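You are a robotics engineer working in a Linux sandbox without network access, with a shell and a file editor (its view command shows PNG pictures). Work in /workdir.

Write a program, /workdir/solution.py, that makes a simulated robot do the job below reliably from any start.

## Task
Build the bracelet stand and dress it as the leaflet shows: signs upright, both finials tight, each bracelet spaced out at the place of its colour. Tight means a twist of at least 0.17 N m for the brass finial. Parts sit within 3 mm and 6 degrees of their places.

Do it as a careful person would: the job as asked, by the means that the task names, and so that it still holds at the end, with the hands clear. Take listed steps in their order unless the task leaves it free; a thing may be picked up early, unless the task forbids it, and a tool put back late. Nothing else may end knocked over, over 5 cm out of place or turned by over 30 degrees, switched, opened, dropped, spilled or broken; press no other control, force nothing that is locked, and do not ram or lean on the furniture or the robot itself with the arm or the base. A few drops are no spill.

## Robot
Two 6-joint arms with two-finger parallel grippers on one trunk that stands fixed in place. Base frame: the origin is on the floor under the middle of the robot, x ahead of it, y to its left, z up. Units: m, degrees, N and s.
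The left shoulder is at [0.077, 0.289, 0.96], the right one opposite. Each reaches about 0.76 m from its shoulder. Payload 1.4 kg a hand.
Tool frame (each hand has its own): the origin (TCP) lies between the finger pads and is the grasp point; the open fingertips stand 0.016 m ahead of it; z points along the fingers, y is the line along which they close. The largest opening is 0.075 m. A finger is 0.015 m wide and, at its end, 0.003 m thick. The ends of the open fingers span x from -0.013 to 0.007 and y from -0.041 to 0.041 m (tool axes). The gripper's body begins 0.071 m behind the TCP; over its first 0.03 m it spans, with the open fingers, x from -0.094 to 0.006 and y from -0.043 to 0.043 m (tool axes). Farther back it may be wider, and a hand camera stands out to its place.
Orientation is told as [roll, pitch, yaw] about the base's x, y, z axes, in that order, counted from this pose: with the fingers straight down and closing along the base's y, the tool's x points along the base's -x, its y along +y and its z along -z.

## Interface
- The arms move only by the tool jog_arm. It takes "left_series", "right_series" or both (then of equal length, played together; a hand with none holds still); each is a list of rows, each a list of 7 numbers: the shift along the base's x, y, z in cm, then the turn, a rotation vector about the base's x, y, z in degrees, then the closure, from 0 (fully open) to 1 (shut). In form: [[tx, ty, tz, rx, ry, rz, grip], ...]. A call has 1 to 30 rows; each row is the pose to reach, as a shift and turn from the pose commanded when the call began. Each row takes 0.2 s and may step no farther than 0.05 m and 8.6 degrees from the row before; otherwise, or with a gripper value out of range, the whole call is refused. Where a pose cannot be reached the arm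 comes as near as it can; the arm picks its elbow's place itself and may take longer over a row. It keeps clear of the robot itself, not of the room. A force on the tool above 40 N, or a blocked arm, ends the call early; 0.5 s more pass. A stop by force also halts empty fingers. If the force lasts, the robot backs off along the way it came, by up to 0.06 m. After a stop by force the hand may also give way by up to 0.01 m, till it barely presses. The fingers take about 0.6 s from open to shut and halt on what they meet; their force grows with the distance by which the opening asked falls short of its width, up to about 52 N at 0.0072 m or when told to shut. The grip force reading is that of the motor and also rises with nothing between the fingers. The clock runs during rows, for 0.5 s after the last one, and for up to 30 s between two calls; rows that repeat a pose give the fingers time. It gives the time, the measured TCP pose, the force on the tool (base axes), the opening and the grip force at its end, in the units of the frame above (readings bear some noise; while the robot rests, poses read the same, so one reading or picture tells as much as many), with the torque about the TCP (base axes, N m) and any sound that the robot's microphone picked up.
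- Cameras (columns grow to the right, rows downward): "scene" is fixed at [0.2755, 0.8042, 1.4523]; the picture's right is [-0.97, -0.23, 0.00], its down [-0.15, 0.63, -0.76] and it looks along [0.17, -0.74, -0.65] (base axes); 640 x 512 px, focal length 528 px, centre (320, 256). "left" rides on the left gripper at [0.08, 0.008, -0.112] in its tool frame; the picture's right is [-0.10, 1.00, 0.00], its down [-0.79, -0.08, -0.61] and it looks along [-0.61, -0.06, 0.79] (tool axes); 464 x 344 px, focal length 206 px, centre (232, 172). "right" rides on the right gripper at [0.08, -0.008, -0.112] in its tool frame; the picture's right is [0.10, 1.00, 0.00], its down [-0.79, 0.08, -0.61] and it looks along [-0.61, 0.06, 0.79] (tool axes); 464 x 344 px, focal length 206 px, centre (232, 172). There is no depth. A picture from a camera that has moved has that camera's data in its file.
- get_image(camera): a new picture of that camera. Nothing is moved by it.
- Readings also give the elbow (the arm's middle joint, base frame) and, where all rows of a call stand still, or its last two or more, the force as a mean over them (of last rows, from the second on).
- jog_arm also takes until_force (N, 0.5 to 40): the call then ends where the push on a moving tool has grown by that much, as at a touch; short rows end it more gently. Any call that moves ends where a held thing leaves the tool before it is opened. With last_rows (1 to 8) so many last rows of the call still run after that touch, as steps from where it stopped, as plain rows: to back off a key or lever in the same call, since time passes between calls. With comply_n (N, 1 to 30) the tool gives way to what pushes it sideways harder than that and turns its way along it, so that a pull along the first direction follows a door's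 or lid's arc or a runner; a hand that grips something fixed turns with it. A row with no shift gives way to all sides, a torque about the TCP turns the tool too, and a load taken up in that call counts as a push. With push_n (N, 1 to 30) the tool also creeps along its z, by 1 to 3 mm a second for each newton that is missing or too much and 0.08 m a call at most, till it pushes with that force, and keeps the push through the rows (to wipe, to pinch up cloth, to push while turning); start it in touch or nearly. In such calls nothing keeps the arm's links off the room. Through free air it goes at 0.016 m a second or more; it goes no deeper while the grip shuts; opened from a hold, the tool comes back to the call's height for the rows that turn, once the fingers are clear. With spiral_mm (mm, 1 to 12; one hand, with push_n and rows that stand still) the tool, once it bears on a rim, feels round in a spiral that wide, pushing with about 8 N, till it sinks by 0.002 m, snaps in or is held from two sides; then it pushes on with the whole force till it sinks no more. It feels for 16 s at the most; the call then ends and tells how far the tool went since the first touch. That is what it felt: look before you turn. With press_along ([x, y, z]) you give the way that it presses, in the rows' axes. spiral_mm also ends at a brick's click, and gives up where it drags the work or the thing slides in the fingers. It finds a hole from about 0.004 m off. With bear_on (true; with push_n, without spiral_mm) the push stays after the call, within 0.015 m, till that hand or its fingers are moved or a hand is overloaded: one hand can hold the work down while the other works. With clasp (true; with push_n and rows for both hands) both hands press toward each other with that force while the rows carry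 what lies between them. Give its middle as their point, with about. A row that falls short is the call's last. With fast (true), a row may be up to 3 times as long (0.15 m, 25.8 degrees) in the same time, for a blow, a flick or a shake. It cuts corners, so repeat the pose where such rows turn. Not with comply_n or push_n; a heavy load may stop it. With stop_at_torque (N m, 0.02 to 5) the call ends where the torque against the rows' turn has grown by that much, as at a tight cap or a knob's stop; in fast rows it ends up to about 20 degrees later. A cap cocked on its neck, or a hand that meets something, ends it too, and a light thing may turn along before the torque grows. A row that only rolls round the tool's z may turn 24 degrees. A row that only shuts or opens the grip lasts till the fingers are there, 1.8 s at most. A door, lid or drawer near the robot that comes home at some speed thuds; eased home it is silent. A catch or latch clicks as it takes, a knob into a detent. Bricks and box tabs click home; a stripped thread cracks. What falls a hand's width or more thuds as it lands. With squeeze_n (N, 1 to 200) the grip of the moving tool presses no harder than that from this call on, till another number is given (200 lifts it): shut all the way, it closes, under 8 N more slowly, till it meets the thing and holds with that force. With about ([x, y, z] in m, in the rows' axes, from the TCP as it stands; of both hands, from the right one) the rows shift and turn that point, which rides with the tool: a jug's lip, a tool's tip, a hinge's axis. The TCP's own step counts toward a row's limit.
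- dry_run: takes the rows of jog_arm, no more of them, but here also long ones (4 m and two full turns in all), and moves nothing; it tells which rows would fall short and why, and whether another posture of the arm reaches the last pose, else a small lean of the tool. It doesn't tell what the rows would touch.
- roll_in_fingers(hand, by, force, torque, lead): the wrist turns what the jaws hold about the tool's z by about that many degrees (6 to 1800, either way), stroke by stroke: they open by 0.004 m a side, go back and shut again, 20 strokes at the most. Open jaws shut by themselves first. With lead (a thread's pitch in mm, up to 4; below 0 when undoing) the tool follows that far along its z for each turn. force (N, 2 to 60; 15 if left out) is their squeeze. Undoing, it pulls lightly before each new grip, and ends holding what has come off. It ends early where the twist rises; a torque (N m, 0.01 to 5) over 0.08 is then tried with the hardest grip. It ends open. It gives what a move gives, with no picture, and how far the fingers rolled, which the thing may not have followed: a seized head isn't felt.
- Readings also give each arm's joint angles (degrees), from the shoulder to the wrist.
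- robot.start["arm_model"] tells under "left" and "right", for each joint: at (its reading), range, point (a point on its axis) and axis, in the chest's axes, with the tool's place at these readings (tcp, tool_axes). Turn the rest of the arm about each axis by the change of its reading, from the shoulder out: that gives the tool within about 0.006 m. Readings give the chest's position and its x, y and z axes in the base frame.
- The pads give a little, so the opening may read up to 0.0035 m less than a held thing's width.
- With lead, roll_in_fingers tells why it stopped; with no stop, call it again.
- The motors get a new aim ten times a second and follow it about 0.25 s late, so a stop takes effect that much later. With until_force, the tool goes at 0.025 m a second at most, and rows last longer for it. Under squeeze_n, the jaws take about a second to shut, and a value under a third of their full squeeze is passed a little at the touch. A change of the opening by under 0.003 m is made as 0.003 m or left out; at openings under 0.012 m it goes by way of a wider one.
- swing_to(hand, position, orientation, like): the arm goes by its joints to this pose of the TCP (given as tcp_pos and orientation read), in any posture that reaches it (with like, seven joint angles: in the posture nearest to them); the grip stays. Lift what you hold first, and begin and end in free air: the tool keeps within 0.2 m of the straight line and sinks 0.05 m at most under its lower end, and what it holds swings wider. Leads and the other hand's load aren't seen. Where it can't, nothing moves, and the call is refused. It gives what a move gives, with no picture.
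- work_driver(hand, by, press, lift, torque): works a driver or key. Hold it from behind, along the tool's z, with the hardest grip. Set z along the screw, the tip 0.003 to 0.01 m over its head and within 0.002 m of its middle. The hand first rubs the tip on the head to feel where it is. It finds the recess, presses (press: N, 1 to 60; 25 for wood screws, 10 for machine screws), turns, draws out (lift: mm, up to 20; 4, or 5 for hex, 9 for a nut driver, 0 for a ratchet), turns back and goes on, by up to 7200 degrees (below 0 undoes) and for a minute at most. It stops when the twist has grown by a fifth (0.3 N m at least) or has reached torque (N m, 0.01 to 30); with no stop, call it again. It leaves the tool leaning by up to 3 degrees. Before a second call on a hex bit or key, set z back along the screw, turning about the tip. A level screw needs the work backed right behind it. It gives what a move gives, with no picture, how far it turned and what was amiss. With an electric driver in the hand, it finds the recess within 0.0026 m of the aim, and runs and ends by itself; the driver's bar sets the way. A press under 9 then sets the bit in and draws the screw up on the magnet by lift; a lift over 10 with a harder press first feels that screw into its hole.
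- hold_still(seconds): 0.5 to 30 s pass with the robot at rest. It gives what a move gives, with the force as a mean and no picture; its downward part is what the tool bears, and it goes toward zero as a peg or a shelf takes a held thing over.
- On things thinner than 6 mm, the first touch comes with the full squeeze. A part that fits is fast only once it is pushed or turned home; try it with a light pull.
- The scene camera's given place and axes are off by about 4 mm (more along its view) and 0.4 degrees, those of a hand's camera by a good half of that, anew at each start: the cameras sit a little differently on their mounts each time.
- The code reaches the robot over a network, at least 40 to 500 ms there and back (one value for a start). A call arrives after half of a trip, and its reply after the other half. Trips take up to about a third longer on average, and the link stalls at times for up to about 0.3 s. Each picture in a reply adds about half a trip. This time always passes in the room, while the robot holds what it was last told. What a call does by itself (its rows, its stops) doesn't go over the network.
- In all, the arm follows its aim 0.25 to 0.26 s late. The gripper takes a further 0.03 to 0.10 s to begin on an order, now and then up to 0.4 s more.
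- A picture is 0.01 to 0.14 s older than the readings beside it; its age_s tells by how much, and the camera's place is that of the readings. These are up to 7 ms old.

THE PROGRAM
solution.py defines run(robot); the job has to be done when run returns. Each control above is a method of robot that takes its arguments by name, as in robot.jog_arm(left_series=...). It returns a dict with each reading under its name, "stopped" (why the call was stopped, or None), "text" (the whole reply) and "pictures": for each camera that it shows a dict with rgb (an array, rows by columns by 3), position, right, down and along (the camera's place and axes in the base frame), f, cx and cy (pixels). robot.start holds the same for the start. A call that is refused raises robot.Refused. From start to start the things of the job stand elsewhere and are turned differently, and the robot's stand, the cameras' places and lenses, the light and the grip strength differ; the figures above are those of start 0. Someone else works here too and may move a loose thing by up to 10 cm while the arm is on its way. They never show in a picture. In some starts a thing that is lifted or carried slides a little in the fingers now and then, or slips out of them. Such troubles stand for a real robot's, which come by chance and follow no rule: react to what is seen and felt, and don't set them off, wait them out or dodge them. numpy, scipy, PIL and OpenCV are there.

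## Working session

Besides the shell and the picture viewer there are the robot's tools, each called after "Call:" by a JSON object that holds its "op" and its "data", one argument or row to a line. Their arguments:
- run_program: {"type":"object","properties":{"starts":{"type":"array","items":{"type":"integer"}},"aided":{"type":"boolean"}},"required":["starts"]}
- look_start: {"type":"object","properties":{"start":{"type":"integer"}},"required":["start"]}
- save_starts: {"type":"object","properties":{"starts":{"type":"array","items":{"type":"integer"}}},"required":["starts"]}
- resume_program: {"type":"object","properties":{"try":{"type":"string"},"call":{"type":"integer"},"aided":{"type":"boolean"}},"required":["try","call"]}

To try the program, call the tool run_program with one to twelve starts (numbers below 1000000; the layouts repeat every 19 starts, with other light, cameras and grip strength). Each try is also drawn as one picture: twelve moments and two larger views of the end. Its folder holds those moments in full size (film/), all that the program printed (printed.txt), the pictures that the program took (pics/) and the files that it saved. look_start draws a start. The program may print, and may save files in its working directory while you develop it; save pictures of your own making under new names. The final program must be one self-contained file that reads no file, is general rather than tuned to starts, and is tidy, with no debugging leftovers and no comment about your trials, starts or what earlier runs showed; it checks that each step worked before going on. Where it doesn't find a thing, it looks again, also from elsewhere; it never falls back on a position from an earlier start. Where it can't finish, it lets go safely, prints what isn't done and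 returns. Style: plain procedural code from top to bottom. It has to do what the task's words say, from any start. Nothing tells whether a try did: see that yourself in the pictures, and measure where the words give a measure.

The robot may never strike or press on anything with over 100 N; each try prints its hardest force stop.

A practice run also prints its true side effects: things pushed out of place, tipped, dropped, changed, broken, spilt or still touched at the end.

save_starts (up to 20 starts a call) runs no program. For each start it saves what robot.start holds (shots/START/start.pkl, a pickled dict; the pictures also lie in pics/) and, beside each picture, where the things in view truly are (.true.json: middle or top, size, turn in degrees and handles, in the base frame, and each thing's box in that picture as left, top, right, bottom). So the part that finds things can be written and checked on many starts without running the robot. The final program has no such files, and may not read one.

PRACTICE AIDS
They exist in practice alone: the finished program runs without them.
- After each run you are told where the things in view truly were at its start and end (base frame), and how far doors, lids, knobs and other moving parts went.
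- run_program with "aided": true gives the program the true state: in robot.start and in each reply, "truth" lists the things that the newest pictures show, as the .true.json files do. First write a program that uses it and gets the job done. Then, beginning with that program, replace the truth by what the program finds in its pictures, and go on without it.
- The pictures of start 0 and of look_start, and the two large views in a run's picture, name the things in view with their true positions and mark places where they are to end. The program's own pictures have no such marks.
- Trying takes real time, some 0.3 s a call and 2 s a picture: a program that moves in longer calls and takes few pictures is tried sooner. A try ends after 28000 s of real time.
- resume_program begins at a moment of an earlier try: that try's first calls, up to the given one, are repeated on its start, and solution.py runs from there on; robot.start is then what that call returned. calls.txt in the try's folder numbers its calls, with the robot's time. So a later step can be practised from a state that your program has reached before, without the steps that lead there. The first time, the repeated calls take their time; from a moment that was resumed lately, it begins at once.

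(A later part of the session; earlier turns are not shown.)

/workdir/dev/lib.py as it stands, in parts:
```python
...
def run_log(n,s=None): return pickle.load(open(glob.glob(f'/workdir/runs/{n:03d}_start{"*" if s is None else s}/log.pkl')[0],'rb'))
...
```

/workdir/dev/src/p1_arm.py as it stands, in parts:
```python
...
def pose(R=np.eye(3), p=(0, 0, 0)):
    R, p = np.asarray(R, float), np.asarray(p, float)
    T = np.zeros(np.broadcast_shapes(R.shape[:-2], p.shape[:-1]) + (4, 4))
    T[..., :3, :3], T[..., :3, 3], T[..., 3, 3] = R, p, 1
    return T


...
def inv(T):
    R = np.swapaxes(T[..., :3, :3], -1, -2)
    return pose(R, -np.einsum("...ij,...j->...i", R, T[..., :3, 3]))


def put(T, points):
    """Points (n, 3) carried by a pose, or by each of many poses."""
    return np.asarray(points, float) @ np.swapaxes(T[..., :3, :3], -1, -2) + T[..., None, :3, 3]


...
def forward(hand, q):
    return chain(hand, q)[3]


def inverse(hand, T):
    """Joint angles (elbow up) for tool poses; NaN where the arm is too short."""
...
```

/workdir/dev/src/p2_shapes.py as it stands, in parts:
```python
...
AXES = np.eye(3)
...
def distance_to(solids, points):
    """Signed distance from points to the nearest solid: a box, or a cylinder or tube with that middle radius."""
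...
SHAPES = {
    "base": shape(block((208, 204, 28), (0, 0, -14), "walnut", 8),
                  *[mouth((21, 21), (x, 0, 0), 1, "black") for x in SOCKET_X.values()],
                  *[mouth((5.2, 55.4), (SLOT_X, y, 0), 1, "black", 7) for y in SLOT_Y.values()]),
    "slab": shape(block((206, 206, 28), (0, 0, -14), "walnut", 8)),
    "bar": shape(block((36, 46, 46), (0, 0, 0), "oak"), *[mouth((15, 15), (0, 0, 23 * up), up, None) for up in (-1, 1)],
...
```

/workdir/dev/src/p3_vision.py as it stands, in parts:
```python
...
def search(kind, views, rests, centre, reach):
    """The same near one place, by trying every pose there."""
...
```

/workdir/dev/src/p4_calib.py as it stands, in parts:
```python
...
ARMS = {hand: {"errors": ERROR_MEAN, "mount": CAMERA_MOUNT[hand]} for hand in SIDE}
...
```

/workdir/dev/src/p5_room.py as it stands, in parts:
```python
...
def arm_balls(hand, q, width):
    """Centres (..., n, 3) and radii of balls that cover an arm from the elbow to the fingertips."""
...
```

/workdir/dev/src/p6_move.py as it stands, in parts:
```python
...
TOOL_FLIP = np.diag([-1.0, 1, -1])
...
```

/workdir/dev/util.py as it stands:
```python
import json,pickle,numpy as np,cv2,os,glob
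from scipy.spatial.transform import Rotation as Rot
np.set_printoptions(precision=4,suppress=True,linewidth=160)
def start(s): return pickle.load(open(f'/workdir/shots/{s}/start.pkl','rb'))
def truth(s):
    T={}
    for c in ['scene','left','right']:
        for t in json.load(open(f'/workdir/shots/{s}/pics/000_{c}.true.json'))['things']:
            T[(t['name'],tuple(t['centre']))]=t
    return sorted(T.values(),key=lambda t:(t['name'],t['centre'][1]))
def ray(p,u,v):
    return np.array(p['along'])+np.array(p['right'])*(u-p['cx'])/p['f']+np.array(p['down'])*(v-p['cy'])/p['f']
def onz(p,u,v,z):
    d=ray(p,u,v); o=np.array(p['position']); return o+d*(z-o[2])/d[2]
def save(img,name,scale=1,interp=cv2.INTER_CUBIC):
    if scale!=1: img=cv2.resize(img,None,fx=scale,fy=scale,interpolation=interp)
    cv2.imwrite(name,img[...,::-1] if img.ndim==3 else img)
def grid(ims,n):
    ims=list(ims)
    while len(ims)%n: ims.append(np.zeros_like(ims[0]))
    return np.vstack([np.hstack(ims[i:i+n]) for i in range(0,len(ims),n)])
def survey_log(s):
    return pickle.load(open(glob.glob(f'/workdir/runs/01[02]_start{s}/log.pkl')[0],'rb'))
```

```bash
cd /workdir/dev; export OMP_NUM_THREADS=1 OPENBLAS_NUM_THREADS=1; cat > dr1.py <<'E'
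from lib import *
import re,collections
R=run_log(28)['R']; h='right'; ARMS[h]['errors']=np.zeros((6,6))
S=SHAPES['trunk']['solids']; rows=[]
print(collections.Counter(re.sub(r'[-\d.]+','',t.split('(')[1].split(';')[0]) for q,t in R if '(' in t))
for q,t in R:
    m=re.search(r'row (\d+)',t); k=int(m.group(1))-1 if m else None
    if k==0: continue
    c,r=arm_balls(h,q[-1 if k is None else k],.075); d=distance_to(S,c)-r; i=d.argmin()
    rows.append((k is not None,i,d[i]*1000,*c[i]*1000,*(put(inv(forward(h,q[-1 if k is None else k])),[c[i]])[0]*1000)))
rows=np.array(rows); print(len(rows),rows[:,0].sum())
for i in np.unique(rows[:,1]):
    a=rows[(rows[:,1]==i)&(rows[:,0]==1)]; b=rows[(rows[:,1]==i)&(rows[:,0]==0)]
    if len(a): print(int(i),a[0,6:].round(),'stop n=%d'%len(a),np.percentile(a[:,2],[0,25,50,75,100]).round(),'free min',b[:,2].min(initial=99).round())
E
python dr1.py
```

```text
Counter({"row : the arm would meet the robot's body": 118, 'row : joint  at its end ': 1})
498 117.0
32 [-37.  38. -20.] stop n=1 [-12. -12. -12. -12. -12.] free min 99.0
40 [-49.  38. -30.] stop n=1 [-5. -5. -5. -5. -5.] free min 99.0
41 [-49.  52. -30.] stop n=2 [-11. -11. -10. -10.  -9.] free min -18.0
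42 [-35.  38. -30.] stop n=1 [-17. -17. -17. -17. -17.] free min 99.0
45 [-21.  52. -30.] stop n=1 [-17. -17. -17. -17. -17.] free min 99.0
50 [-69.  38. -40.] stop n=2 [-9. -8. -8. -8. -7.] free min 99.0
51 [-69.  56. -40.] stop n=5 [-15. -15. -14. -14.  -6.] free min -16.0
53 [-50.  56. -40.] stop n=1 [-11. -11. -11. -11. -11.] free min 99.0
60 [-92.  37. -48.] stop n=3 [-6. -4. -2.  3.  7.] free min 99.0
61 [-92.  60. -48.] stop n=6 [-14. -13. -12. -11. -10.] free min -15.0
63 [-72.  60. -48.] stop n=2 [-17. -17. -17. -16. -16.] free min -14.0
65 [-53.  60. -48.] stop n=1 [-17. -17. -17. -17. -17.] free min 45.0
67 [-33.  60. -48.] stop n=2 [-14. -14. -13. -13. -13.] free min 15.0
69 [-14.  59. -48.] stop n=1 [-18. -18. -18. -18. -18.] free min 17.0
71 [  6.  60. -48.] stop n=2 [-17. -15. -12. -10.  -7.] free min -17.0
133 [-92. -60. -48.] stop n=1 [-4. -4. -4. -4. -4.] free min 29.0
143 [  6. -60. -48.] stop n=3 [-7. -7. -6. -3. -1.] free min -16.0
144 [-79. -28. -86.] stop n=1 [-11. -11. -11. -11. -11.] free min 99.0
146 [-79.  28. -86.] stop n=4 [-7. -7. -7. -7. -6.] free min -0.0
147 [-56. -28. -86.] stop n=1 [-13. -13. -13. -13. -13.] free min 99.0
149 [-56.  28. -86.] stop n=1 [0. 0. 0. 0. 0.] free min 99.0
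164 [-94.  43. -71.] stop n=5 [-9. -9. -9. -8. -6.] free min -7.0
165 [ -94.   43. -101.] stop n=8 [-16. -13. -10.  -8.  -6.] free min -5.0
166 [  6. -43. -71.] stop n=3 [-9. -9. -8. -6. -3.] free min -2.0
167 [   6.  -43. -101.] stop n=1 [-3. -3. -3. -3. -3.] free min 0.0
174 [  6.  43. -71.] stop n=4 [-13. -11. -10.  -9.  -7.] free min 1.0
175 [   6.   43. -101.] stop n=3 [-16. -14. -13.  -8.  -4.] free min 15.0
177 [ -44.    0. -140.] stop n=1 [-13. -13. -13. -13. -13.] free min 99.0
182 [  85.   -8. -119.] stop n=48 [-19. -10.  -8.  -7.  13.] free min -24.0
183 [ -71.  -36. -166.] stop n=2 [-14. -13. -12. -11. -11.] free min 99.0
```

```bash
cd /workdir/dev; export OMP_NUM_THREADS=1 OPENBLAS_NUM_THREADS=1; cat >> dr1.py <<'E'
C=[]
for q,t in R:
    m=re.search(r'row (\d+)',t); k=int(m.group(1))-1 if m else None
    if k in(0,None): continue
    c,r=arm_balls(h,q[k],.075); d=distance_to(S,c)-r
    if d.argmin()==182 or d.min()>-.002:
        T=forward(h,q[k]); i=d.argmin(); g=np.array([distance_to(S,c[i:i+1]+1e-4*a)[0]-distance_to(S,c[i:i+1])[0] for a in AXES])/1e-4
        C.append(np.r_[i,d.min()*1000,c[i]*1000,-g@T[:3,:3],q[k]])
C=np.array(C); np.set_printoptions(precision=2)
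print(C[np.argsort(-C[:,1])][:14]); print(C[np.argsort(-C[:,1])][14::5])
q=inverse(h,pose(Rotation.from_euler('xyz',[1.9,33.2,123],degrees=True).as_matrix()@TOOL_FLIP,[.279,-.0514,.8289])); c,r=arm_balls(h,q,.075); d=distance_to(S,c)-r; print(d.argmin(),d.min(),c[d.argmin()],c[182],c[-7:])
E
python dr1.py | tail -32
```

```text
177 [ -44.    0. -140.] stop n=1 [-13. -13. -13. -13. -13.] free min 99.0
182 [  85.   -8. -119.] stop n=48 [-19. -10.  -8.  -7.  13.] free min -24.0
183 [ -71.  -36. -166.] stop n=2 [-14. -13. -12. -11. -11.] free min 99.0
[[ 182.     13.08  175.46  103.34  789.62   -0.41   -0.16   -0.9    65.54   51.07   86.72   40.92  132.41   82.94]
 [ 182.      9.43  174.37  -29.29  793.1    -0.46   -0.09   -0.88   56.85   28.03  129.66    6.09  132.96   66.88]
 [  60.      6.78  151.98    6.69  863.78   -0.18   -0.35    0.92   68.93   43.12   87.92   69.64  101.11  -89.84]
 [ 149.      0.36  179.24 -120.24  815.25    0.04    0.91   -0.41   56.49   33.13  132.17   37.08  110.09  -39.84]
 [ 143.     -0.76  164.24 -136.12  834.72    0.97   -0.08   -0.24   59.63   12.12  138.17   23.71  102.29   63.75]
 [  60.     -1.68  155.45  -94.97  855.32   -0.3    -0.16    0.94   64.3    18.04  125.95   43.46  108.89  -96.33]
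 [ 182.     -4.08  180.92   34.5   851.85    0.93    0.25   -0.26   58.44   45.87   91.45   31.44  100.7    43.06]
 [ 182.     -4.49  179.77  -92.98  816.27    0.24   -0.73   -0.63   44.78   15.11  141.99   27.79  132.76   97.18]
 [ 182.     -4.65  166.83    8.95  872.24    0.1     0.16    0.98   67.94   53.22   79.37   46.61   93.56   12.46]
 [ 182.     -4.88  136.81 -117.12  872.12    0.51    0.27    0.82   54.11   12.04  134.32   23.82  123.94   45.29]
 [ 182.     -5.    180.   -152.31  838.42    0.5    -0.87   -0.02   26.92   14.4   142.14   43.23  125.7    93.15]
 [ 182.     -5.35  158.93    6.56  871.65    0.5     0.26    0.83   66.62   35.45   99.65   29.    120.5    33.06]
 [ 182.     -6.34  178.64  -17.92  857.64    0.87    0.08   -0.48   53.91   23.08  123.6     4.18  107.97   47.2 ]
 [ 182.     -6.47  176.56   -3.5   813.97    0.18    0.58   -0.79   64.94   35.55  115.18   -6.38  103.27   17.75]]
[[ 182.     -6.52  178.48    9.74  843.16    0.89   -0.23   -0.4    56.28   40.16   99.61   44.76  121.9    67.29]
 [ 182.     -7.33  107.66    7.11  869.67    0.34    0.07    0.94   65.68   31.23  110.41   31.1   109.11   57.32]
 [ 182.     -8.    174.59   59.21  864.22    0.85    0.47    0.24   65.04   54.32   71.54   49.23  113.46   37.68]
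 [ 182.     -8.8   176.2  -100.59  835.23    0.55    0.75   -0.36   55.88   15.99  141.22  -19.81   88.66   10.01]
 [ 182.     -9.21  175.69  -29.52  858.43    0.69    0.59   -0.43   64.7    32.77  108.95   17.08  116.77   19.81]
 [ 182.     -9.97  175.03  -37.74  849.44    0.67   -0.2    -0.71   55.11   13.65  134.52    4.45  128.11   60.08]
 [ 182.    -10.85  173.32 -399.21  860.81    0.68   -0.71    0.2   -43.41   12.14  143.73    4.23   92.57    7.07]
 [ 182.    -11.85  173.15 -328.9   857.19    0.86   -0.47   -0.21  -19.16   10.82  149.58    4.26   92.44    8.81]]
61 0.008665367815443175 [0.17 0.   0.82] [ 0.29 -0.05  0.97] [[ 0.23  0.1   0.93]
 [ 0.22  0.07  0.98]
 [ 0.14 -0.11  1.15]
 [ 0.16 -0.06  1.11]
 [ 0.18 -0.01  1.08]
 [ 0.2   0.04  1.05]
 [ 0.22  0.08  1.01]]
```

```bash
cd /workdir/dev; wc -l src/*.py; cat src/p0_head.py src/p1_arm.py
```

```text
    5 src/p0_head.py
  149 src/p1_arm.py
  182 src/p2_shapes.py
  399 src/p3_vision.py
  139 src/p4_calib.py
  105 src/p5_room.py
  112 src/p6_move.py
  221 src/p7_look.py
  135 src/p8_plan.py
  148 src/p9_carry.py
  120 src/pa_base.py
 1715 total
import numpy as np
import cv2
from scipy.optimize import least_squares, linear_sum_assignment
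from scipy.sparse.csgraph import dijkstra
from scipy.spatial.transform import Rotation
# ---------------------------------------------------------------- poses

def rot(turn):
    """Rotation matrix (or matrices) of a rotation vector in degrees."""
    return Rotation.from_rotvec(np.asarray(turn, float), degrees=True).as_matrix()


def turn_of(R):
    return Rotation.from_matrix(R[..., :3, :3]).as_rotvec(degrees=True)


def pose(R=np.eye(3), p=(0, 0, 0)):
    R, p = np.asarray(R, float), np.asarray(p, float)
    T = np.zeros(np.broadcast_shapes(R.shape[:-2], p.shape[:-1]) + (4, 4))
    T[..., :3, :3], T[..., :3, 3], T[..., 3, 3] = R, p, 1
    return T


def shift(x=0.0, y=0.0, z=0.0):
    return pose(p=(x, y, z))


def spin(x=0.0, y=0.0, z=0.0):
    return pose(rot((x, y, z)))


def nudge(step):
    """The pose of a shift (mm) and a turn (degrees) given as six numbers."""
    return pose(rot(step[..., 3:]), step[..., :3] / 1000)


def inv(T):
    R = np.swapaxes(T[..., :3, :3], -1, -2)
    return pose(R, -np.einsum("...ij,...j->...i", R, T[..., :3, 3]))


def put(T, points):
    """Points (n, 3) carried by a pose, or by each of many poses."""
    return np.asarray(points, float) @ np.swapaxes(T[..., :3, :3], -1, -2) + T[..., None, :3, 3]


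def moved(T, step):
    return pose(T[..., :3, :3], T[..., :3, 3] + step)


def turned(T, turn, about):
    R = rot(turn)
    return pose(R @ T[:3, :3], about + R @ (T[:3, 3] - about))


def blend(A, B, parts):
    """Poses at the given fractions of the straight way from A to B."""
    parts = np.asarray(parts, float)[:, None]
    return pose(rot(parts * turn_of(B @ inv(A))) @ A[:3, :3], A[:3, 3] + parts * (B[:3, 3] - A[:3, 3]))


def gap(A, B):
    """Distance and angle between two poses."""
    return (np.linalg.norm(A[..., :3, 3] - B[..., :3, 3], axis=-1),
            np.linalg.norm(turn_of(A @ inv(B)), axis=-1))


def yaw_of(T):
    return np.degrees(np.arctan2(T[1, 0], T[0, 0]))


def wrap(angle, period=360.0):
    return (angle + period / 2) % period - period / 2


def unit(v):
    return v / np.maximum(np.linalg.norm(v, axis=-1, keepdims=True), 1e-12)


def downward(heading=0.0, tilt=0.0, lean=0.0):
    """Tool with the fingers down, tilted toward its heading and leant about its own x."""
    return spin(z=heading) @ spin(y=180 - tilt) @ spin(x=lean)


# ---------------------------------------------------------------- kinematics

SIDE = {"left": 1.0, "right": -1.0}
OTHER = {"left": "right", "right": "left"}
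JOINT_RANGE = np.array([[-148, 173], [-88, 118], [2, 175], [-88, 88], [2, 178], [-118, 118]], float)
UPPER_ARM, FOREARM, FOREARM_BEND, WRIST = 0.264, 0.2522, 13.76, 0.074
HAND = np.array([0.044, 0.0, 0.1663])
FULL_OPEN = 0.075
CAMERA_MOUNT = {"left": pose(rot([-28.46, -31.36, 91.73]), [0.0795, 0.0079, -0.1127]),
                "right": pose(rot([-30.57, -27.70, 81.06]), [0.0795, -0.0081, -0.1118])}


def shoulder(hand):
    return np.array([0.06, 0.3 * SIDE[hand], 0.96])


def about_axis(axis, angle):
    c, s = np.cos(np.radians(angle)), np.sin(np.radians(angle))
    i, j = (axis + 1) % 3, (axis + 2) % 3
    R = np.zeros(np.shape(angle) + (3, 3))
    R[..., axis, axis], R[..., i, i], R[..., j, j], R[..., i, j], R[..., j, i] = 1, c, c, -s, s
    return R


def chain(hand, q):
    """Elbow, wrist pitch joint, wrist frame and tool pose for joint angles (..., 6)."""
    s, q = SIDE[hand], np.moveaxis(np.asarray(q, float), -1, 0)
    R = about_axis(2, -s * q[0])
    elbow = shoulder(hand) + 0.02 * R[..., 0] + UPPER_ARM * (R @ about_axis(1, q[1]))[..., 2]
    knuckle = elbow + FOREARM * (R @ about_axis(1, q[1] + q[2] - FOREARM_BEND))[..., 2]
    R = R @ about_axis(1, q[1] + q[2] + q[3])
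    wrist = pose(R, knuckle + WRIST * R[..., 2])
    R = R @ about_axis(0, -s * (q[4] - 90)) @ about_axis(2, -s * q[5])
    return elbow, knuckle, wrist, pose(R, wrist[..., :3, 3] + R @ HAND)


def forward(hand, q):
    return chain(hand, q)[3]


def inverse(hand, T):
    """Joint angles (elbow up) for tool poses; NaN where the arm is too short."""
    s = SIDE[hand]
    w = np.moveaxis(T[..., :3, 3] - T[..., :3, :3] @ HAND - shoulder(hand), -1, 0)
    heading = np.degrees(np.arctan2(w[1], w[0]))
    A = about_axis(2, -heading) @ T[..., :3, :3]
    pitch = np.arctan2(A[..., 0, 2], A[..., 2, 2]) % (2 * np.pi)
    swing = np.degrees(np.arcsin(np.clip(-A[..., 1, 2], -1, 1)))
    roll = np.degrees(np.arctan2(A[..., 1, 0], A[..., 1, 1]))
    r, z = np.hypot(w[0], w[1]) - 0.02 - WRIST * np.sin(pitch), w[2] - WRIST * np.cos(pitch)
    c = (r * r + z * z - UPPER_ARM ** 2 - FOREARM ** 2) / (2 * UPPER_ARM * FOREARM)
    bend = np.where(np.abs(c) <= 1, np.arccos(np.clip(c, -1, 1)), np.nan)
    lean = np.degrees(np.arctan2(r, z) - np.arctan2(FOREARM * np.sin(bend), UPPER_ARM + FOREARM * np.cos(bend)))
    elbow = np.degrees(bend) + FOREARM_BEND
    return np.stack([-s * heading, lean, elbow, np.degrees(pitch) - lean - elbow, 90 - s * swing, -s * roll], -1)


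def jacobian(hand, q):
    """Tool shift (m) and turn (rad) for each radian of each joint."""
    T = forward(hand, np.vstack([q, q + 0.01 * np.eye(6)]))
    return np.vstack([(T[1:, :3, 3] - T[0, :3, 3]).T, np.radians(turn_of(T[1:] @ inv(T[0]))).T]) / np.radians(0.01)


def weight_torque(hand, q):
    """Torque (N m) with which each joint holds the arm up."""
    steps = np.asarray(q)[..., None, :] + np.vstack([np.zeros(6), 0.01 * np.eye(6)])
    elbow, knuckle, wrist, tool = chain(hand, steps)
    body = put(tool, [[-0.044, 0, -0.11]])[..., 0, 2]
    height = 1.22 * elbow[..., 2] + 0.72 * knuckle[..., 2] + 0.64 * wrist[..., 2, 3] + 0.6 * body
    return 9.81 * (height[..., 1:] - height[..., :1]) / np.radians(0.01)
```

```bash
cd /workdir/dev; cat src/p2_shapes.py src/p5_room.py src/p6_move.py
```

```text
# ---------------------------------------------------------------- shapes of the things (sizes in mm)

TABLE_Z = 0.74
# Materials: mean and spread of log red/green, log blue/green and log brightness, each relative to the table top.
MATERIALS = {
    "table": (0.01, -0.01, -0.15, 0.02, 0.035, 0.35),
    "walnut": (0.35, -0.21, -0.95, 0.045, 0.05, 0.35),
    "oak": (0.25, -0.35, -0.7, 0.06, 0.08, 0.4),
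    "brass": (0.27, -0.68, -0.9, 0.08, 0.22, 0.4),
    "velvet": (-0.03, 0.16, -1.05, 0.03, 0.045, 0.4),
    "grey": (0.02, 0.05, -0.9, 0.03, 0.04, 0.4),
    "pale": (0.0, 0.02, -0.3, 0.03, 0.04, 0.35),
    "paper": (-0.01, 0.1, 0.0, 0.03, 0.05, 0.3),
    "black": (0.08, 0.0, -2.1, 0.11, 0.1, 0.5),
    "red": (1.0, 0.0, -1.2, 0.25, 0.08, 0.35),
    "laced": (0.14, -0.22, -0.6, 0.07, 0.1, 0.45),
}
MATERIAL = {name: k for k, name in enumerate(MATERIALS)}
AXES = np.eye(3)


def spaced(half, step):
    n = int(np.ceil(2 * half / step))
    return (np.arange(n) + 0.5) * 2 * half / n - half


def block(size, centre, material, step=6):
    """A box as edge samples (point, direction, two face normals, outline only), skin samples, solid and opaque cores."""
    half, centre = np.array(size) / 2, np.array(centre, float)
    edges, skin = [], []
    for k in range(3):
        i, j = (k + 1) % 3, (k + 2) % 3
        for a in (-1, 1):
            for b in (-1, 1):
                corner = centre + a * half[i] * AXES[i] + b * half[j] * AXES[j]
                edges += [np.r_[corner + t * AXES[k], AXES[k], a * AXES[i], b * AXES[j], 0] for t in spaced(half[k], step)]
            skin += [np.r_[centre + a * half[k] * AXES[k] + u * AXES[i] + v * AXES[j], a * AXES[k], MATERIAL[material]]
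                     for u in spaced(half[i], step) for v in spaced(half[j], step)]
    return {"edges": edges, "skin": skin, "solids": [(pose(p=centre), half, -1)], "cores": [(pose(p=centre), half)]}


def drum(radius, length, centre, axis, material, cap=None, wall=None, step=6):
    """The same for a cylinder along one axis, or for a tube with that wall."""
    centre, along = np.array(centre, float), AXES[axis]
    ray = lambda a: np.cos(a) * AXES[(axis + 1) % 3] + np.sin(a) * AXES[(axis + 2) % 3]
    edges, skin = [], []
    for a in np.arange(32) * np.pi / 16:
        edges += [np.r_[centre + radius * ray(a) + t * along, along, ray(a - np.pi / 32), ray(a + np.pi / 32), 1]
                  for t in spaced(length / 2, 1.5 * step)]
    for r, out, paint in [(radius, 1, material)] + ([(radius - wall, -1, cap)] if wall else []):
        for a in spaced(np.pi, min(step / r, 0.4)):
            edges += [np.r_[centre + r * ray(a) + end * length / 2 * along, ray(a + np.pi / 2), end * along, out * ray(a), 0]
                      for end in (-1, 1)]
            skin += [np.r_[centre + r * ray(a) + t * along, out * ray(a), MATERIAL[paint]] for t in spaced(length / 2, step)]
    frame = lambda a, r: pose(np.array([ray(a), ray(a + np.pi / 2), along]).T, centre + r * ray(a))
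    if wall:
        solid = (frame(0, 0), np.array([wall, wall, length]) / 2, radius - wall / 2)
        cores = [(frame(a, solid[2]), np.array([wall - 1, radius / 2, length]) / 2) for a in np.arange(12) * np.pi / 6]
    else:
        skin += [np.r_[centre + r * ray(a) + end * length / 2 * along, end * along, MATERIAL[cap or material]]
                 for end in (-1, 1) for r in spaced(radius / 2, step) + radius / 2 for a in spaced(np.pi, step / r)]
        solid = (frame(0, 0), np.array([radius, radius, length / 2]), 0)
        cores = [(frame(a, 0), solid[1] * [0.69, 0.69, 1]) for a in (0, np.pi / 4)]
    return {"edges": edges, "skin": skin, "solids": [solid], "cores": cores}


def mouth(size, centre, up, material, step=4):
    """The rim of a rectangular hole in a level face, and what is seen in it."""
    half, centre, normal = np.array(size) / 2, np.array(centre, float), up * AXES[2]
    edges = [np.r_[centre + a * half[1 - k] * AXES[1 - k] + t * AXES[k], AXES[k], normal, normal, 0]
             for k in (0, 1) for a in (-1, 1) for t in spaced(half[k], step)]
    skin = [np.r_[centre + [u, v, 0], normal, MATERIAL[material]]
            for u in spaced(half[0], step) for v in spaced(half[1], step)] if material else []
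    return {"edges": edges, "skin": skin, "solids": [], "cores": [], "holes": [(pose(p=centre), np.r_[half, 1], -1)]}


def patch(piece):
    """Only the colour of a piece."""
    return {**piece, "edges": [], "solids": [], "cores": []}


def distance_to(solids, points):
    """Signed distance from points to the nearest solid: a box, or a cylinder or tube with that middle radius."""
    frames, halves, middles = solids
    local = put(inv(frames), points)
    across = np.abs(np.hypot(local[..., :1], local[..., 1:2]) - middles[:, None, None]) * [1, 0]
    over = np.abs(np.where(middles[:, None, None] < 0, local, np.concatenate([across, local[..., 2:]], -1))) - halves[:, None]
    return (np.linalg.norm(np.maximum(over, 0), axis=-1) + np.minimum(over.max(-1), 0)).min(0)


def stacked(rows):
    """Rows of a pose and sizes in mm as one array for each column, in m."""
    frames, *sizes = map(np.array, zip(*rows))
    return pose(frames[:, :3, :3], frames[:, :3, 3] / 1000), *[size / 1000 for size in sizes]


def shape(*pieces):
    """Join pieces; skin that lies in a hole or against another piece is dropped."""
    order, skin = np.random.default_rng(0).permutation, []
    for piece in pieces:
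        others = [solid for other in pieces if other is not piece for solid in other["solids"] + other.get("holes", [])]
        own = np.reshape(piece["skin"], (-1, 7))
        skin += list(own[distance_to(stacked(others), own[:, :3] / 1000) > 0.0001] if others else own)
    edges, skin = order([row for piece in pieces for row in piece["edges"]]), order(skin)
    edges[:, :3] /= 1000
    skin[:, :3] /= 1000
    frames, cores = stacked([core for piece in pieces for core in piece["cores"]])
    return {"edges": edges, "skin": skin, "frames": frames, "cores": cores - 0.0003,
            "solids": stacked([solid for piece in pieces for solid in piece["solids"]]),
            "radius": np.linalg.norm(edges[:, :3], axis=1).max()}


def finger_shape():
    """The outline of the open fingers as their camera sees it."""
    corners = np.array([[-41.6, 2, -23.3], [-26.2, 0.5, -8.1], [-9.7, 0.6, 14.9], [4.8, 0, 15], [4.8, 2.9, 15.4],
                        [4.8, 7.8, -11.6], [4.8, 15.1, -29.1], [4.8, 21.2, -43.8]]) + [0, 500 * FULL_OPEN, 0]
    edges = [np.r_[((a + b) / 2 + t * unit(b - a)) / 1000, unit(b - a), [0.6, 0, -0.8] * 2, 0]
             for line in (corners, corners * [1, -1, 1]) for a, b in zip(line, line[1:])
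             for t in spaced(np.linalg.norm(b - a) / 2, 3)]
    return {"edges": np.array(edges), "frames": np.zeros((0, 4, 4)), "cores": np.zeros((0, 3))}


def post_shape(shaft):
    return shape(block((20, 20, shaft), (0, 0, shaft / 2), "oak"), block((14, 14, TENON), (0, 0, shaft + TENON / 2), "oak"),
                 drum(2.4, STUD, (0, 0, shaft + TENON + STUD / 2), 2, "brass", step=4))


def sign_shape(material):
    return shape(block((4, 54, 54), (0, 0, 0), material, 5))


TENON, STUD = 46, 12
SHAFT = {"short post": 69, "tall post": 154}
SOCKET_X = {"short post": -30, "tall post": 66}
SLOT_X, SLOT_Y = -86, {"cream sign": 64, "black sign": 0, "red sign": -64}
POCKET_X = (-72, -24, 24, 72)
SHAPES = {
    "base": shape(block((208, 204, 28), (0, 0, -14), "walnut", 8),
                  *[mouth((21, 21), (x, 0, 0), 1, "black") for x in SOCKET_X.values()],
                  *[mouth((5.2, 55.4), (SLOT_X, y, 0), 1, "black", 7) for y in SLOT_Y.values()]),
    "slab": shape(block((206, 206, 28), (0, 0, -14), "walnut", 8)),
    "bar": shape(block((36, 46, 46), (0, 0, 0), "oak"), *[mouth((15, 15), (0, 0, 23 * up), up, None) for up in (-1, 1)],
                 *[drum(22, 107, (71.5 * end, 0, 0), 0, "velvet", "brass", step=8) for end in (-1, 1)]),
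    "short post": post_shape(SHAFT["short post"]),
    "tall post": post_shape(SHAFT["tall post"]),
    "collar": shape(*[block((40, 9, 9), (0, 15.5 * end, 0), "brass", 4) for end in (-1, 1)],
                    *[block((9, 40, 9), (15.5 * end, 0, 0), "brass", 4) for end in (-1, 1)]),
    "finial": shape(drum(12, 14.5, (0, 0, -3.75), 2, "brass", step=4), drum(8, 5, (0, 0, 6), 2, "brass", step=4)),
    "cream sign": sign_shape("pale"),
    "black sign": sign_shape("black"),
    "red sign": sign_shape("red"),
    "bracelet": shape(drum(31.7, 19.5, (0, 0, 0), 0, "laced", "black", wall=2.4)),
    "tray": shape(block((210, 72, 16), (0, 0, 0), "grey", 8), *[mouth((26, 54), (x, 0, 8), 1, "grey", 8) for x in POCKET_X]),
    "rack": shape(block((104, 72, 22), (0, 0, 0), "pale")),
    "holder": shape(block((44, 94, 30), (0, 0, 0), "pale")),
    "leaflet": shape(block((3, 420, 310), (0, 0, 155), "paper", 50), patch(block((3.4, 420, 10), (0, 0, 6), "paper", 8)),
                     patch(block((3, 420, 20), (0, 0, -15), "table", 10)),
                     {**block((200, 430, 315), (103, 0, 157), "paper", 200), "edges": [], "skin": []}),
    "trunk": shape(block((370, 910, 36), (-20, 0, 839), "black", 50), block((90, 90, 900), (-100, 0, 1200), "black", 90)),
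    "low clutter": shape(block((900, 1600, 75), (600, 0, 37), "table", 400)),
    "high clutter": shape(block((900, 1600, 75), (600, 0, 37), "table", 400), block((700, 1600, 215), (720, 0, 107), "table", 400),
                          block((300, 1600, 270), (870, 0, 135), "table", 400)),
    "fingers": finger_shape(),
}
# The ways in which each kind lies on the table, and the turn after which it looks the same.
POST_RESTS = {"upright": (shift(z=0.006), 90), "lying": (shift(z=0.01) @ spin(y=90), 360)}
SIGN_RESTS = {"upright": (shift(z=0.033), 180), "lying": (shift(z=0.002) @ spin(y=90), 90)}
RESTS = {
    "base": {"upright": (shift(z=0.028), 360)},
    "slab": {"upright": (shift(z=0.028), 90)},
    "bar": {"upright": (shift(z=0.023), 180), "lying": (shift(z=0.023) @ spin(x=90), 180)},
    "short post": POST_RESTS, "tall post": POST_RESTS,
    "collar": {"upright": (shift(z=0.0045), 90)},
    "finial": {"upright": (shift(z=0.011), 1), "lying": (shift(z=0.012) @ spin(y=90), 360)},
    "cream sign": SIGN_RESTS, "black sign": SIGN_RESTS, "red sign": SIGN_RESTS,
    "bracelet": {"upright": (shift(z=0.035), 180), "lying": (shift(z=0.01) @ spin(y=90), 1)},
    "tray": {"upright": (shift(z=0.008), 180)},
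    "leaflet": {"upright": (spin(y=31), 90)},
}


# ---------------------------------------------------------------- room to move

THINGS = {"trunk": {"kind": "trunk", "pose": np.eye(4), "state": "fixed"}}
# A finger row by row: tool z, the x where it begins, and its thickness (mm).
FINGER = [(16, -9, 3), (8, -14, 4.5), (0, -19, 6), (-10, -26, 8), (-20, -37, 11), (-30, -49, 15), (-40, -69, 19), (-48, -92, 22)]
FINGER_POINTS = np.array([[x, y, z, 0] for z, low, thick in FINGER for x in np.linspace(low, 6, 3 - low // 40) for y in (0, thick)]) / 1000
BODY_BALLS = np.array([[x, y, -86, 15] for x in (-79, -56, -32, -9) for y in (-28, 0, 28)]
                      + [[x, y, z, 0] for x in (-94, 6) for y in (-43, -21, 0, 21, 43) for z in (-71, -101)]
                      + [[-44, 0, z, 34] for z in (-115, -140, -166)] + [[x, 0, -122, 10] for x in (10, 30, 50)]) / 1000


def arm_balls(hand, q, width):
    """Centres (..., n, 3) and radii of balls that cover an arm from the elbow to the fingertips."""
    elbow, knuckle, wrist, tool = chain(hand, q + ARMS[hand]["errors"][0])
    finger = FINGER_POINTS + [0, width / 2, 0, 0]
    own = np.vstack([finger, finger * [1, -1, 1, 1], BODY_BALLS, [0.085, 0.008 * SIDE[hand], -0.119, 0.02]])
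    forearm = np.stack([elbow + part * (knuckle - elbow) for part in (0, 0.25, 0.5, 0.75, 1)], -2)
    centres = np.concatenate([put(true_tool(hand, q), own[:, :3]), put(wrist, [[-0.045, 0, 0], [0, 0, -0.037]]), forearm], -2)
    return centres, np.r_[own[:, 3], 0.04, 0.04, 0.06, 0.06, 0.055, 0.05, 0.05]


def room_round(points, radii, skip=(), close=()):
    """The least distance from each set of points (..., n, 3) to the table and the things, up to 0.04 m.
    The things named as close are meant to be come near, so their distance counts for more."""
    flat, radii = points.reshape(-1, 3), np.broadcast_to(radii, points.shape[:-1]).ravel()
    room = np.full(len(flat), 0.04)
    if "table" not in skip:
        room = np.minimum(room, (flat[:, 2] - radii - TABLE_Z) * (8 if "table" in close else 1))
    for name, thing in THINGS.items():
        if name not in skip and thing["state"] != "held":
            frames, halves, middles = SHAPES[thing["kind"]]["solids"]
            near = np.linalg.norm(flat - thing["pose"][:3, 3], axis=1) - radii < SHAPES[thing["kind"]]["radius"] + 0.04
            if near.any():
                apart = distance_to((thing["pose"] @ frames, halves, middles), flat[near]) - radii[near]
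                room[near] = np.minimum(room[near], apart * (8 if name in close else 1))
    return room.reshape(points.shape[:-1]).min(-1, initial=0.04)


def arm_room(hand, q, width, skip=(), close=()):
    """The same for an arm, which also has to keep off both shoulders."""
    centres, radii = arm_balls(hand, q, width)
    other = np.linalg.norm(centres - shoulder(OTHER[hand]), axis=-1) - radii - 0.11
    own = np.linalg.norm(centres[..., :-5, :] - shoulder(hand), axis=-1) - radii[:-5] - 0.075
    return np.minimum(room_round(centres, radii, skip, close), np.minimum(other.min(-1), own.min(-1)))


def thing_room(kind, poses, skip=(), close=()):
    """The same for a thing at these poses."""
    form = SHAPES[kind]
    return room_round(put(poses, np.vstack([form["edges"][:90, :3], form["skin"][:40, :3]])), 0.0, skip, close)


def load_room(hand, q):
    """The room round an arm as it now grips, with what it holds."""
    arm = ARMS[hand]
    room = arm_room(hand, q, max(arm["width"], FULL_OPEN * (1 - arm["grip"])))
    return np.minimum(room, thing_room(THINGS[arm["held"]]["kind"], true_tool(hand, q) @ arm["hold"])) if arm["held"] else room


def strain(q):
    """How awkward a posture is; infinite if it is out of range."""
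    margin = np.minimum(q - JOINT_RANGE[:, 0], JOINT_RANGE[:, 1] - q) - [0, 0, 20, 0, 10, 0]
    cost = (np.maximum(1 - margin / 20, 0) ** 2).sum(-1) + (((q - [0, 30, 80, 40, 90, 0]) / [150, 150, 150, 200, 120, 250]) ** 2).sum(-1)
    return np.where((margin > 2.5).all(-1), cost, np.inf)


def is_free(hand, a, b, ends, wanted):
    """Whether the straight way between two postures has the wanted room, of which less is asked near the route's ends."""
    q = np.linspace(a, b, int(np.abs(b - a).max() / 1.5) + 2)
    asked = np.min([room - 0.003 + 0.002 * np.maximum(np.abs(q - end).max(1) - 3, 0) for end, room in ends], 0)
    return all((load_room(hand, q[k::4]) > np.minimum(asked[k::4], wanted)).all() for k in range(min(4, len(q))))


def route(hand, start, goal, wanted):
    """Postures by which the arm gets from one posture to another with the wanted room; None if there are none."""
    ends = [(q, load_room(hand, q)) for q in (start, goal)]
    if is_free(hand, start, goal, ends, wanted):
        return [goal]
    random = np.random.default_rng(3)
    parts = np.clip(random.uniform(-0.4, 1.4, (600, 1)), 0, 1)
    tools = true_tool(hand, start + parts * (goal - start))
    steps = (random.normal(size=(600, 6)) * [50, 50, 60, 12, 12, 15] + [-20, 0, 80, 0, 0, 0]) * random.uniform(0.1, 1.6, (600, 1))
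    exits = [moved(T, length * way) for T in true_tool(hand, np.array([start, goal])) for way in (AXES[2], -T[:3, 2]) for length in (0.03, 0.07, 0.12)]
    nodes = joints_for(hand, np.vstack([exits, pose(rot(steps[:, 3:]) @ tools[:, :3, :3], tools[:, :3, 3] + steps[:, :3] / 1000)]))
    nodes = nodes[np.isfinite(strain(nodes))]
    nodes = np.vstack([start, goal, nodes[load_room(hand, nodes) > wanted + 0.003][:150]])
    lengths = np.linalg.norm((nodes[:, None] - nodes) * [1, 1, 1, 0.6, 0.6, 0.3], axis=-1) + 8
    tried = set()
    for _ in range(400):
        before = dijkstra(lengths, indices=1, directed=False, return_predecessors=True)[1]
        if before[0] < 0:
            break
        way = [0]
        while way[-1] != 1:
            way.append(before[way[-1]])
        for i, j in zip(way, way[1:]):
            if (i, j) not in tried and not is_free(hand, nodes[i], nodes[j], ends, wanted):
                lengths[i, j] = lengths[j, i] = np.inf
                break
            tried.add((i, j))
        else:
            return list(nodes[way[1:]])
    return None


# ---------------------------------------------------------------- moving the arms

STIFFNESS = np.array([80, 80, 80, 10, 10, 10.0])
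TOOL_FLIP = np.diag([-1.0, 1, -1])


def note(reply):
    """Keep both arms' readings, and the way in which each joint last moved."""
    for hand, arm in ARMS.items():
        R = Rotation.from_euler("xyz", reply[hand + "_orientation"], degrees=True).as_matrix() @ TOOL_FLIP
        q = inverse(hand, pose(R, reply[hand + "_tcp_pos"]))
        step = q - arm.get("q", q)
        arm["way"] = np.where(np.abs(step) > 0.15, np.sign(step), arm.get("way", 0.0))
        arm["q"], arm["width"] = q, reply[hand + "_width"]


def tool_of(hand):
    return true_tool(hand, ARMS[hand]["q"], ARMS[hand]["way"])


def swing(robot, hand, q):
    """Send the arm to a posture near by, which also makes its aim known again."""
    T, now = forward(hand, q), ARMS[hand]["q"]
    angles = Rotation.from_matrix(T[:3, :3] @ TOOL_FLIP).as_euler("xyz", degrees=True)
    note(robot.swing_to(hand=hand, position=T[:3, 3].tolist(), orientation=angles.tolist(), like=np.insert(now, 2, 0).tolist()))
    ARMS[hand]["aim"] = np.array(q)


def play(robot, hand, aims, **options):
    """Give the motors these aims one after another, with rows in between where a step is too long."""
    arm, rows = ARMS[hand], []
    aims = np.clip(aims, JOINT_RANGE[:, 0] + 0.3, JOINT_RANGE[:, 1] - 0.3)
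    for a, b in zip(np.vstack([arm["aim"], aims]), aims):
        length, angle = gap(forward(hand, a), forward(hand, b))
        rows += list(np.linspace(a, b, int(max(length / 0.04, angle / 7, np.abs(b - a).max() / 8)) + 2)[1:])
    for part in np.array_split(rows, (len(rows) + 29) // 30):
        start, tools = forward(hand, arm["aim"]), forward(hand, part)
        series = np.c_[100 * (tools[:, :3, 3] - start[:3, 3]), turn_of(tools @ inv(start)), np.full(len(part), arm["grip"])]
        reply = robot.jog_arm(**{hand + "_series": series.tolist()}, **options)
        note(reply)
        arm["aim"] = part[-1]
        if reply["stopped"]:
            swing(robot, hand, arm["q"])
            raise RuntimeError(f"the {hand} arm was stopped: {reply['stopped']}")
    return reply


def lead(hand, q, way):
    """How far beyond a posture the aim has to lie for joints that move this way to get there against friction."""
    torque = weight_torque(hand, q)
    band = [0.51, 0.56, 0.95, 0.66, 0.8, 0.82] + np.abs(torque) * [0, 0.1, 0, 0.39, 0, 0]
    return way * band + [0, 0.17, -0.12, 0.12, 0, 0] + torque * [0, 0.06, 0, 0.27, 1.8, 0]


def bearing(hand, q, wrench, point):
    """How far beyond a posture the aim has to lie for the arm to bear with this force and torque on a point in the room."""
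    force, lever = wrench[:3], point - true_tool(hand, q)[:3, 3]
    return np.degrees(jacobian(hand, q).T @ np.r_[force, wrench[3:] + np.cross(lever, force)] / STIFFNESS)


def follow(robot, hand, postures, extra=0.0):
    """Lead the joints through these postures, one a row, and let them rest at the last."""
    path, way, ways = np.vstack([ARMS[hand]["q"], postures]), np.zeros(6), []
    for k in range(1, len(path)):
        ahead = path[min(k + 1, len(path) - 1)] - path[k - 1]
        way = np.where(np.abs(ahead) > 0.06, np.sign(ahead), way)
        ways.append(way)
    aims = path[1:] + lead(hand, path[1:], np.array(ways)) + extra
    return play(robot, hand, np.vstack([aims, aims[-1], aims[-1], aims[-1] - lead(hand, path[-1], way) + lead(hand, path[-1], 0)]))


def eased(length, angle, pace):
    """Fractions of a way, one a row, that start and end gently."""
    t = np.linspace(0, 1, int(max(length / pace, angle / (180 * pace))) + 4)[1:]
    return 6 * t ** 2 - 8 * t ** 3 + 3 * t ** 4


def glide(robot, hand, goal, pace=0.012):
    """Move the tool in a straight line to a pose."""
    start = tool_of(hand)
    way = np.sign(joints_for(hand, goal) - ARMS[hand]["q"])
    postures = joints_for(hand, blend(start, goal, eased(*gap(start, goal), pace)), way)
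    if not np.isfinite(postures).all():
        raise RuntimeError(f"out of the {hand} arm's reach")
    follow(robot, hand, postures)


def travel(robot, hand, goal):
    """Move the arm to a posture by a free way; the narrower the way, the slower."""
    start = ARMS[hand]["q"]
    for wanted in (0.025, 0.012, 0.005):
        if corners := route(hand, start, goal, wanted):
            legs = [a + eased(np.abs(b - a).max() / 180, 0, 0.007 + 0.6 * wanted)[:, None] * (b - a) for a, b in zip([start] + corners, corners)]
            return follow(robot, hand, np.vstack(legs))
    raise RuntimeError(f"no free way for the {hand} arm")


def grip(robot, hand, opening, squeeze=200):
    """Set the fingers to an opening; at 0 they close on what is between them."""
    ARMS[hand]["grip"] = float(np.clip(1 - opening / FULL_OPEN, 0, 1))
    play(robot, hand, [ARMS[hand]["aim"]] * 3, squeeze_n=squeeze)


def snap(robot, hand):
    """Take a picture with a hand's camera."""
    arm = ARMS[hand]
    picture = develop(robot.get_image(camera=hand)["pictures"][hand], hand, arm["mount"], arm["width"], arm["way"])
    if "cast" in arm:
        balance(picture, eye_of(picture), arm["cast"])
    return picture
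```

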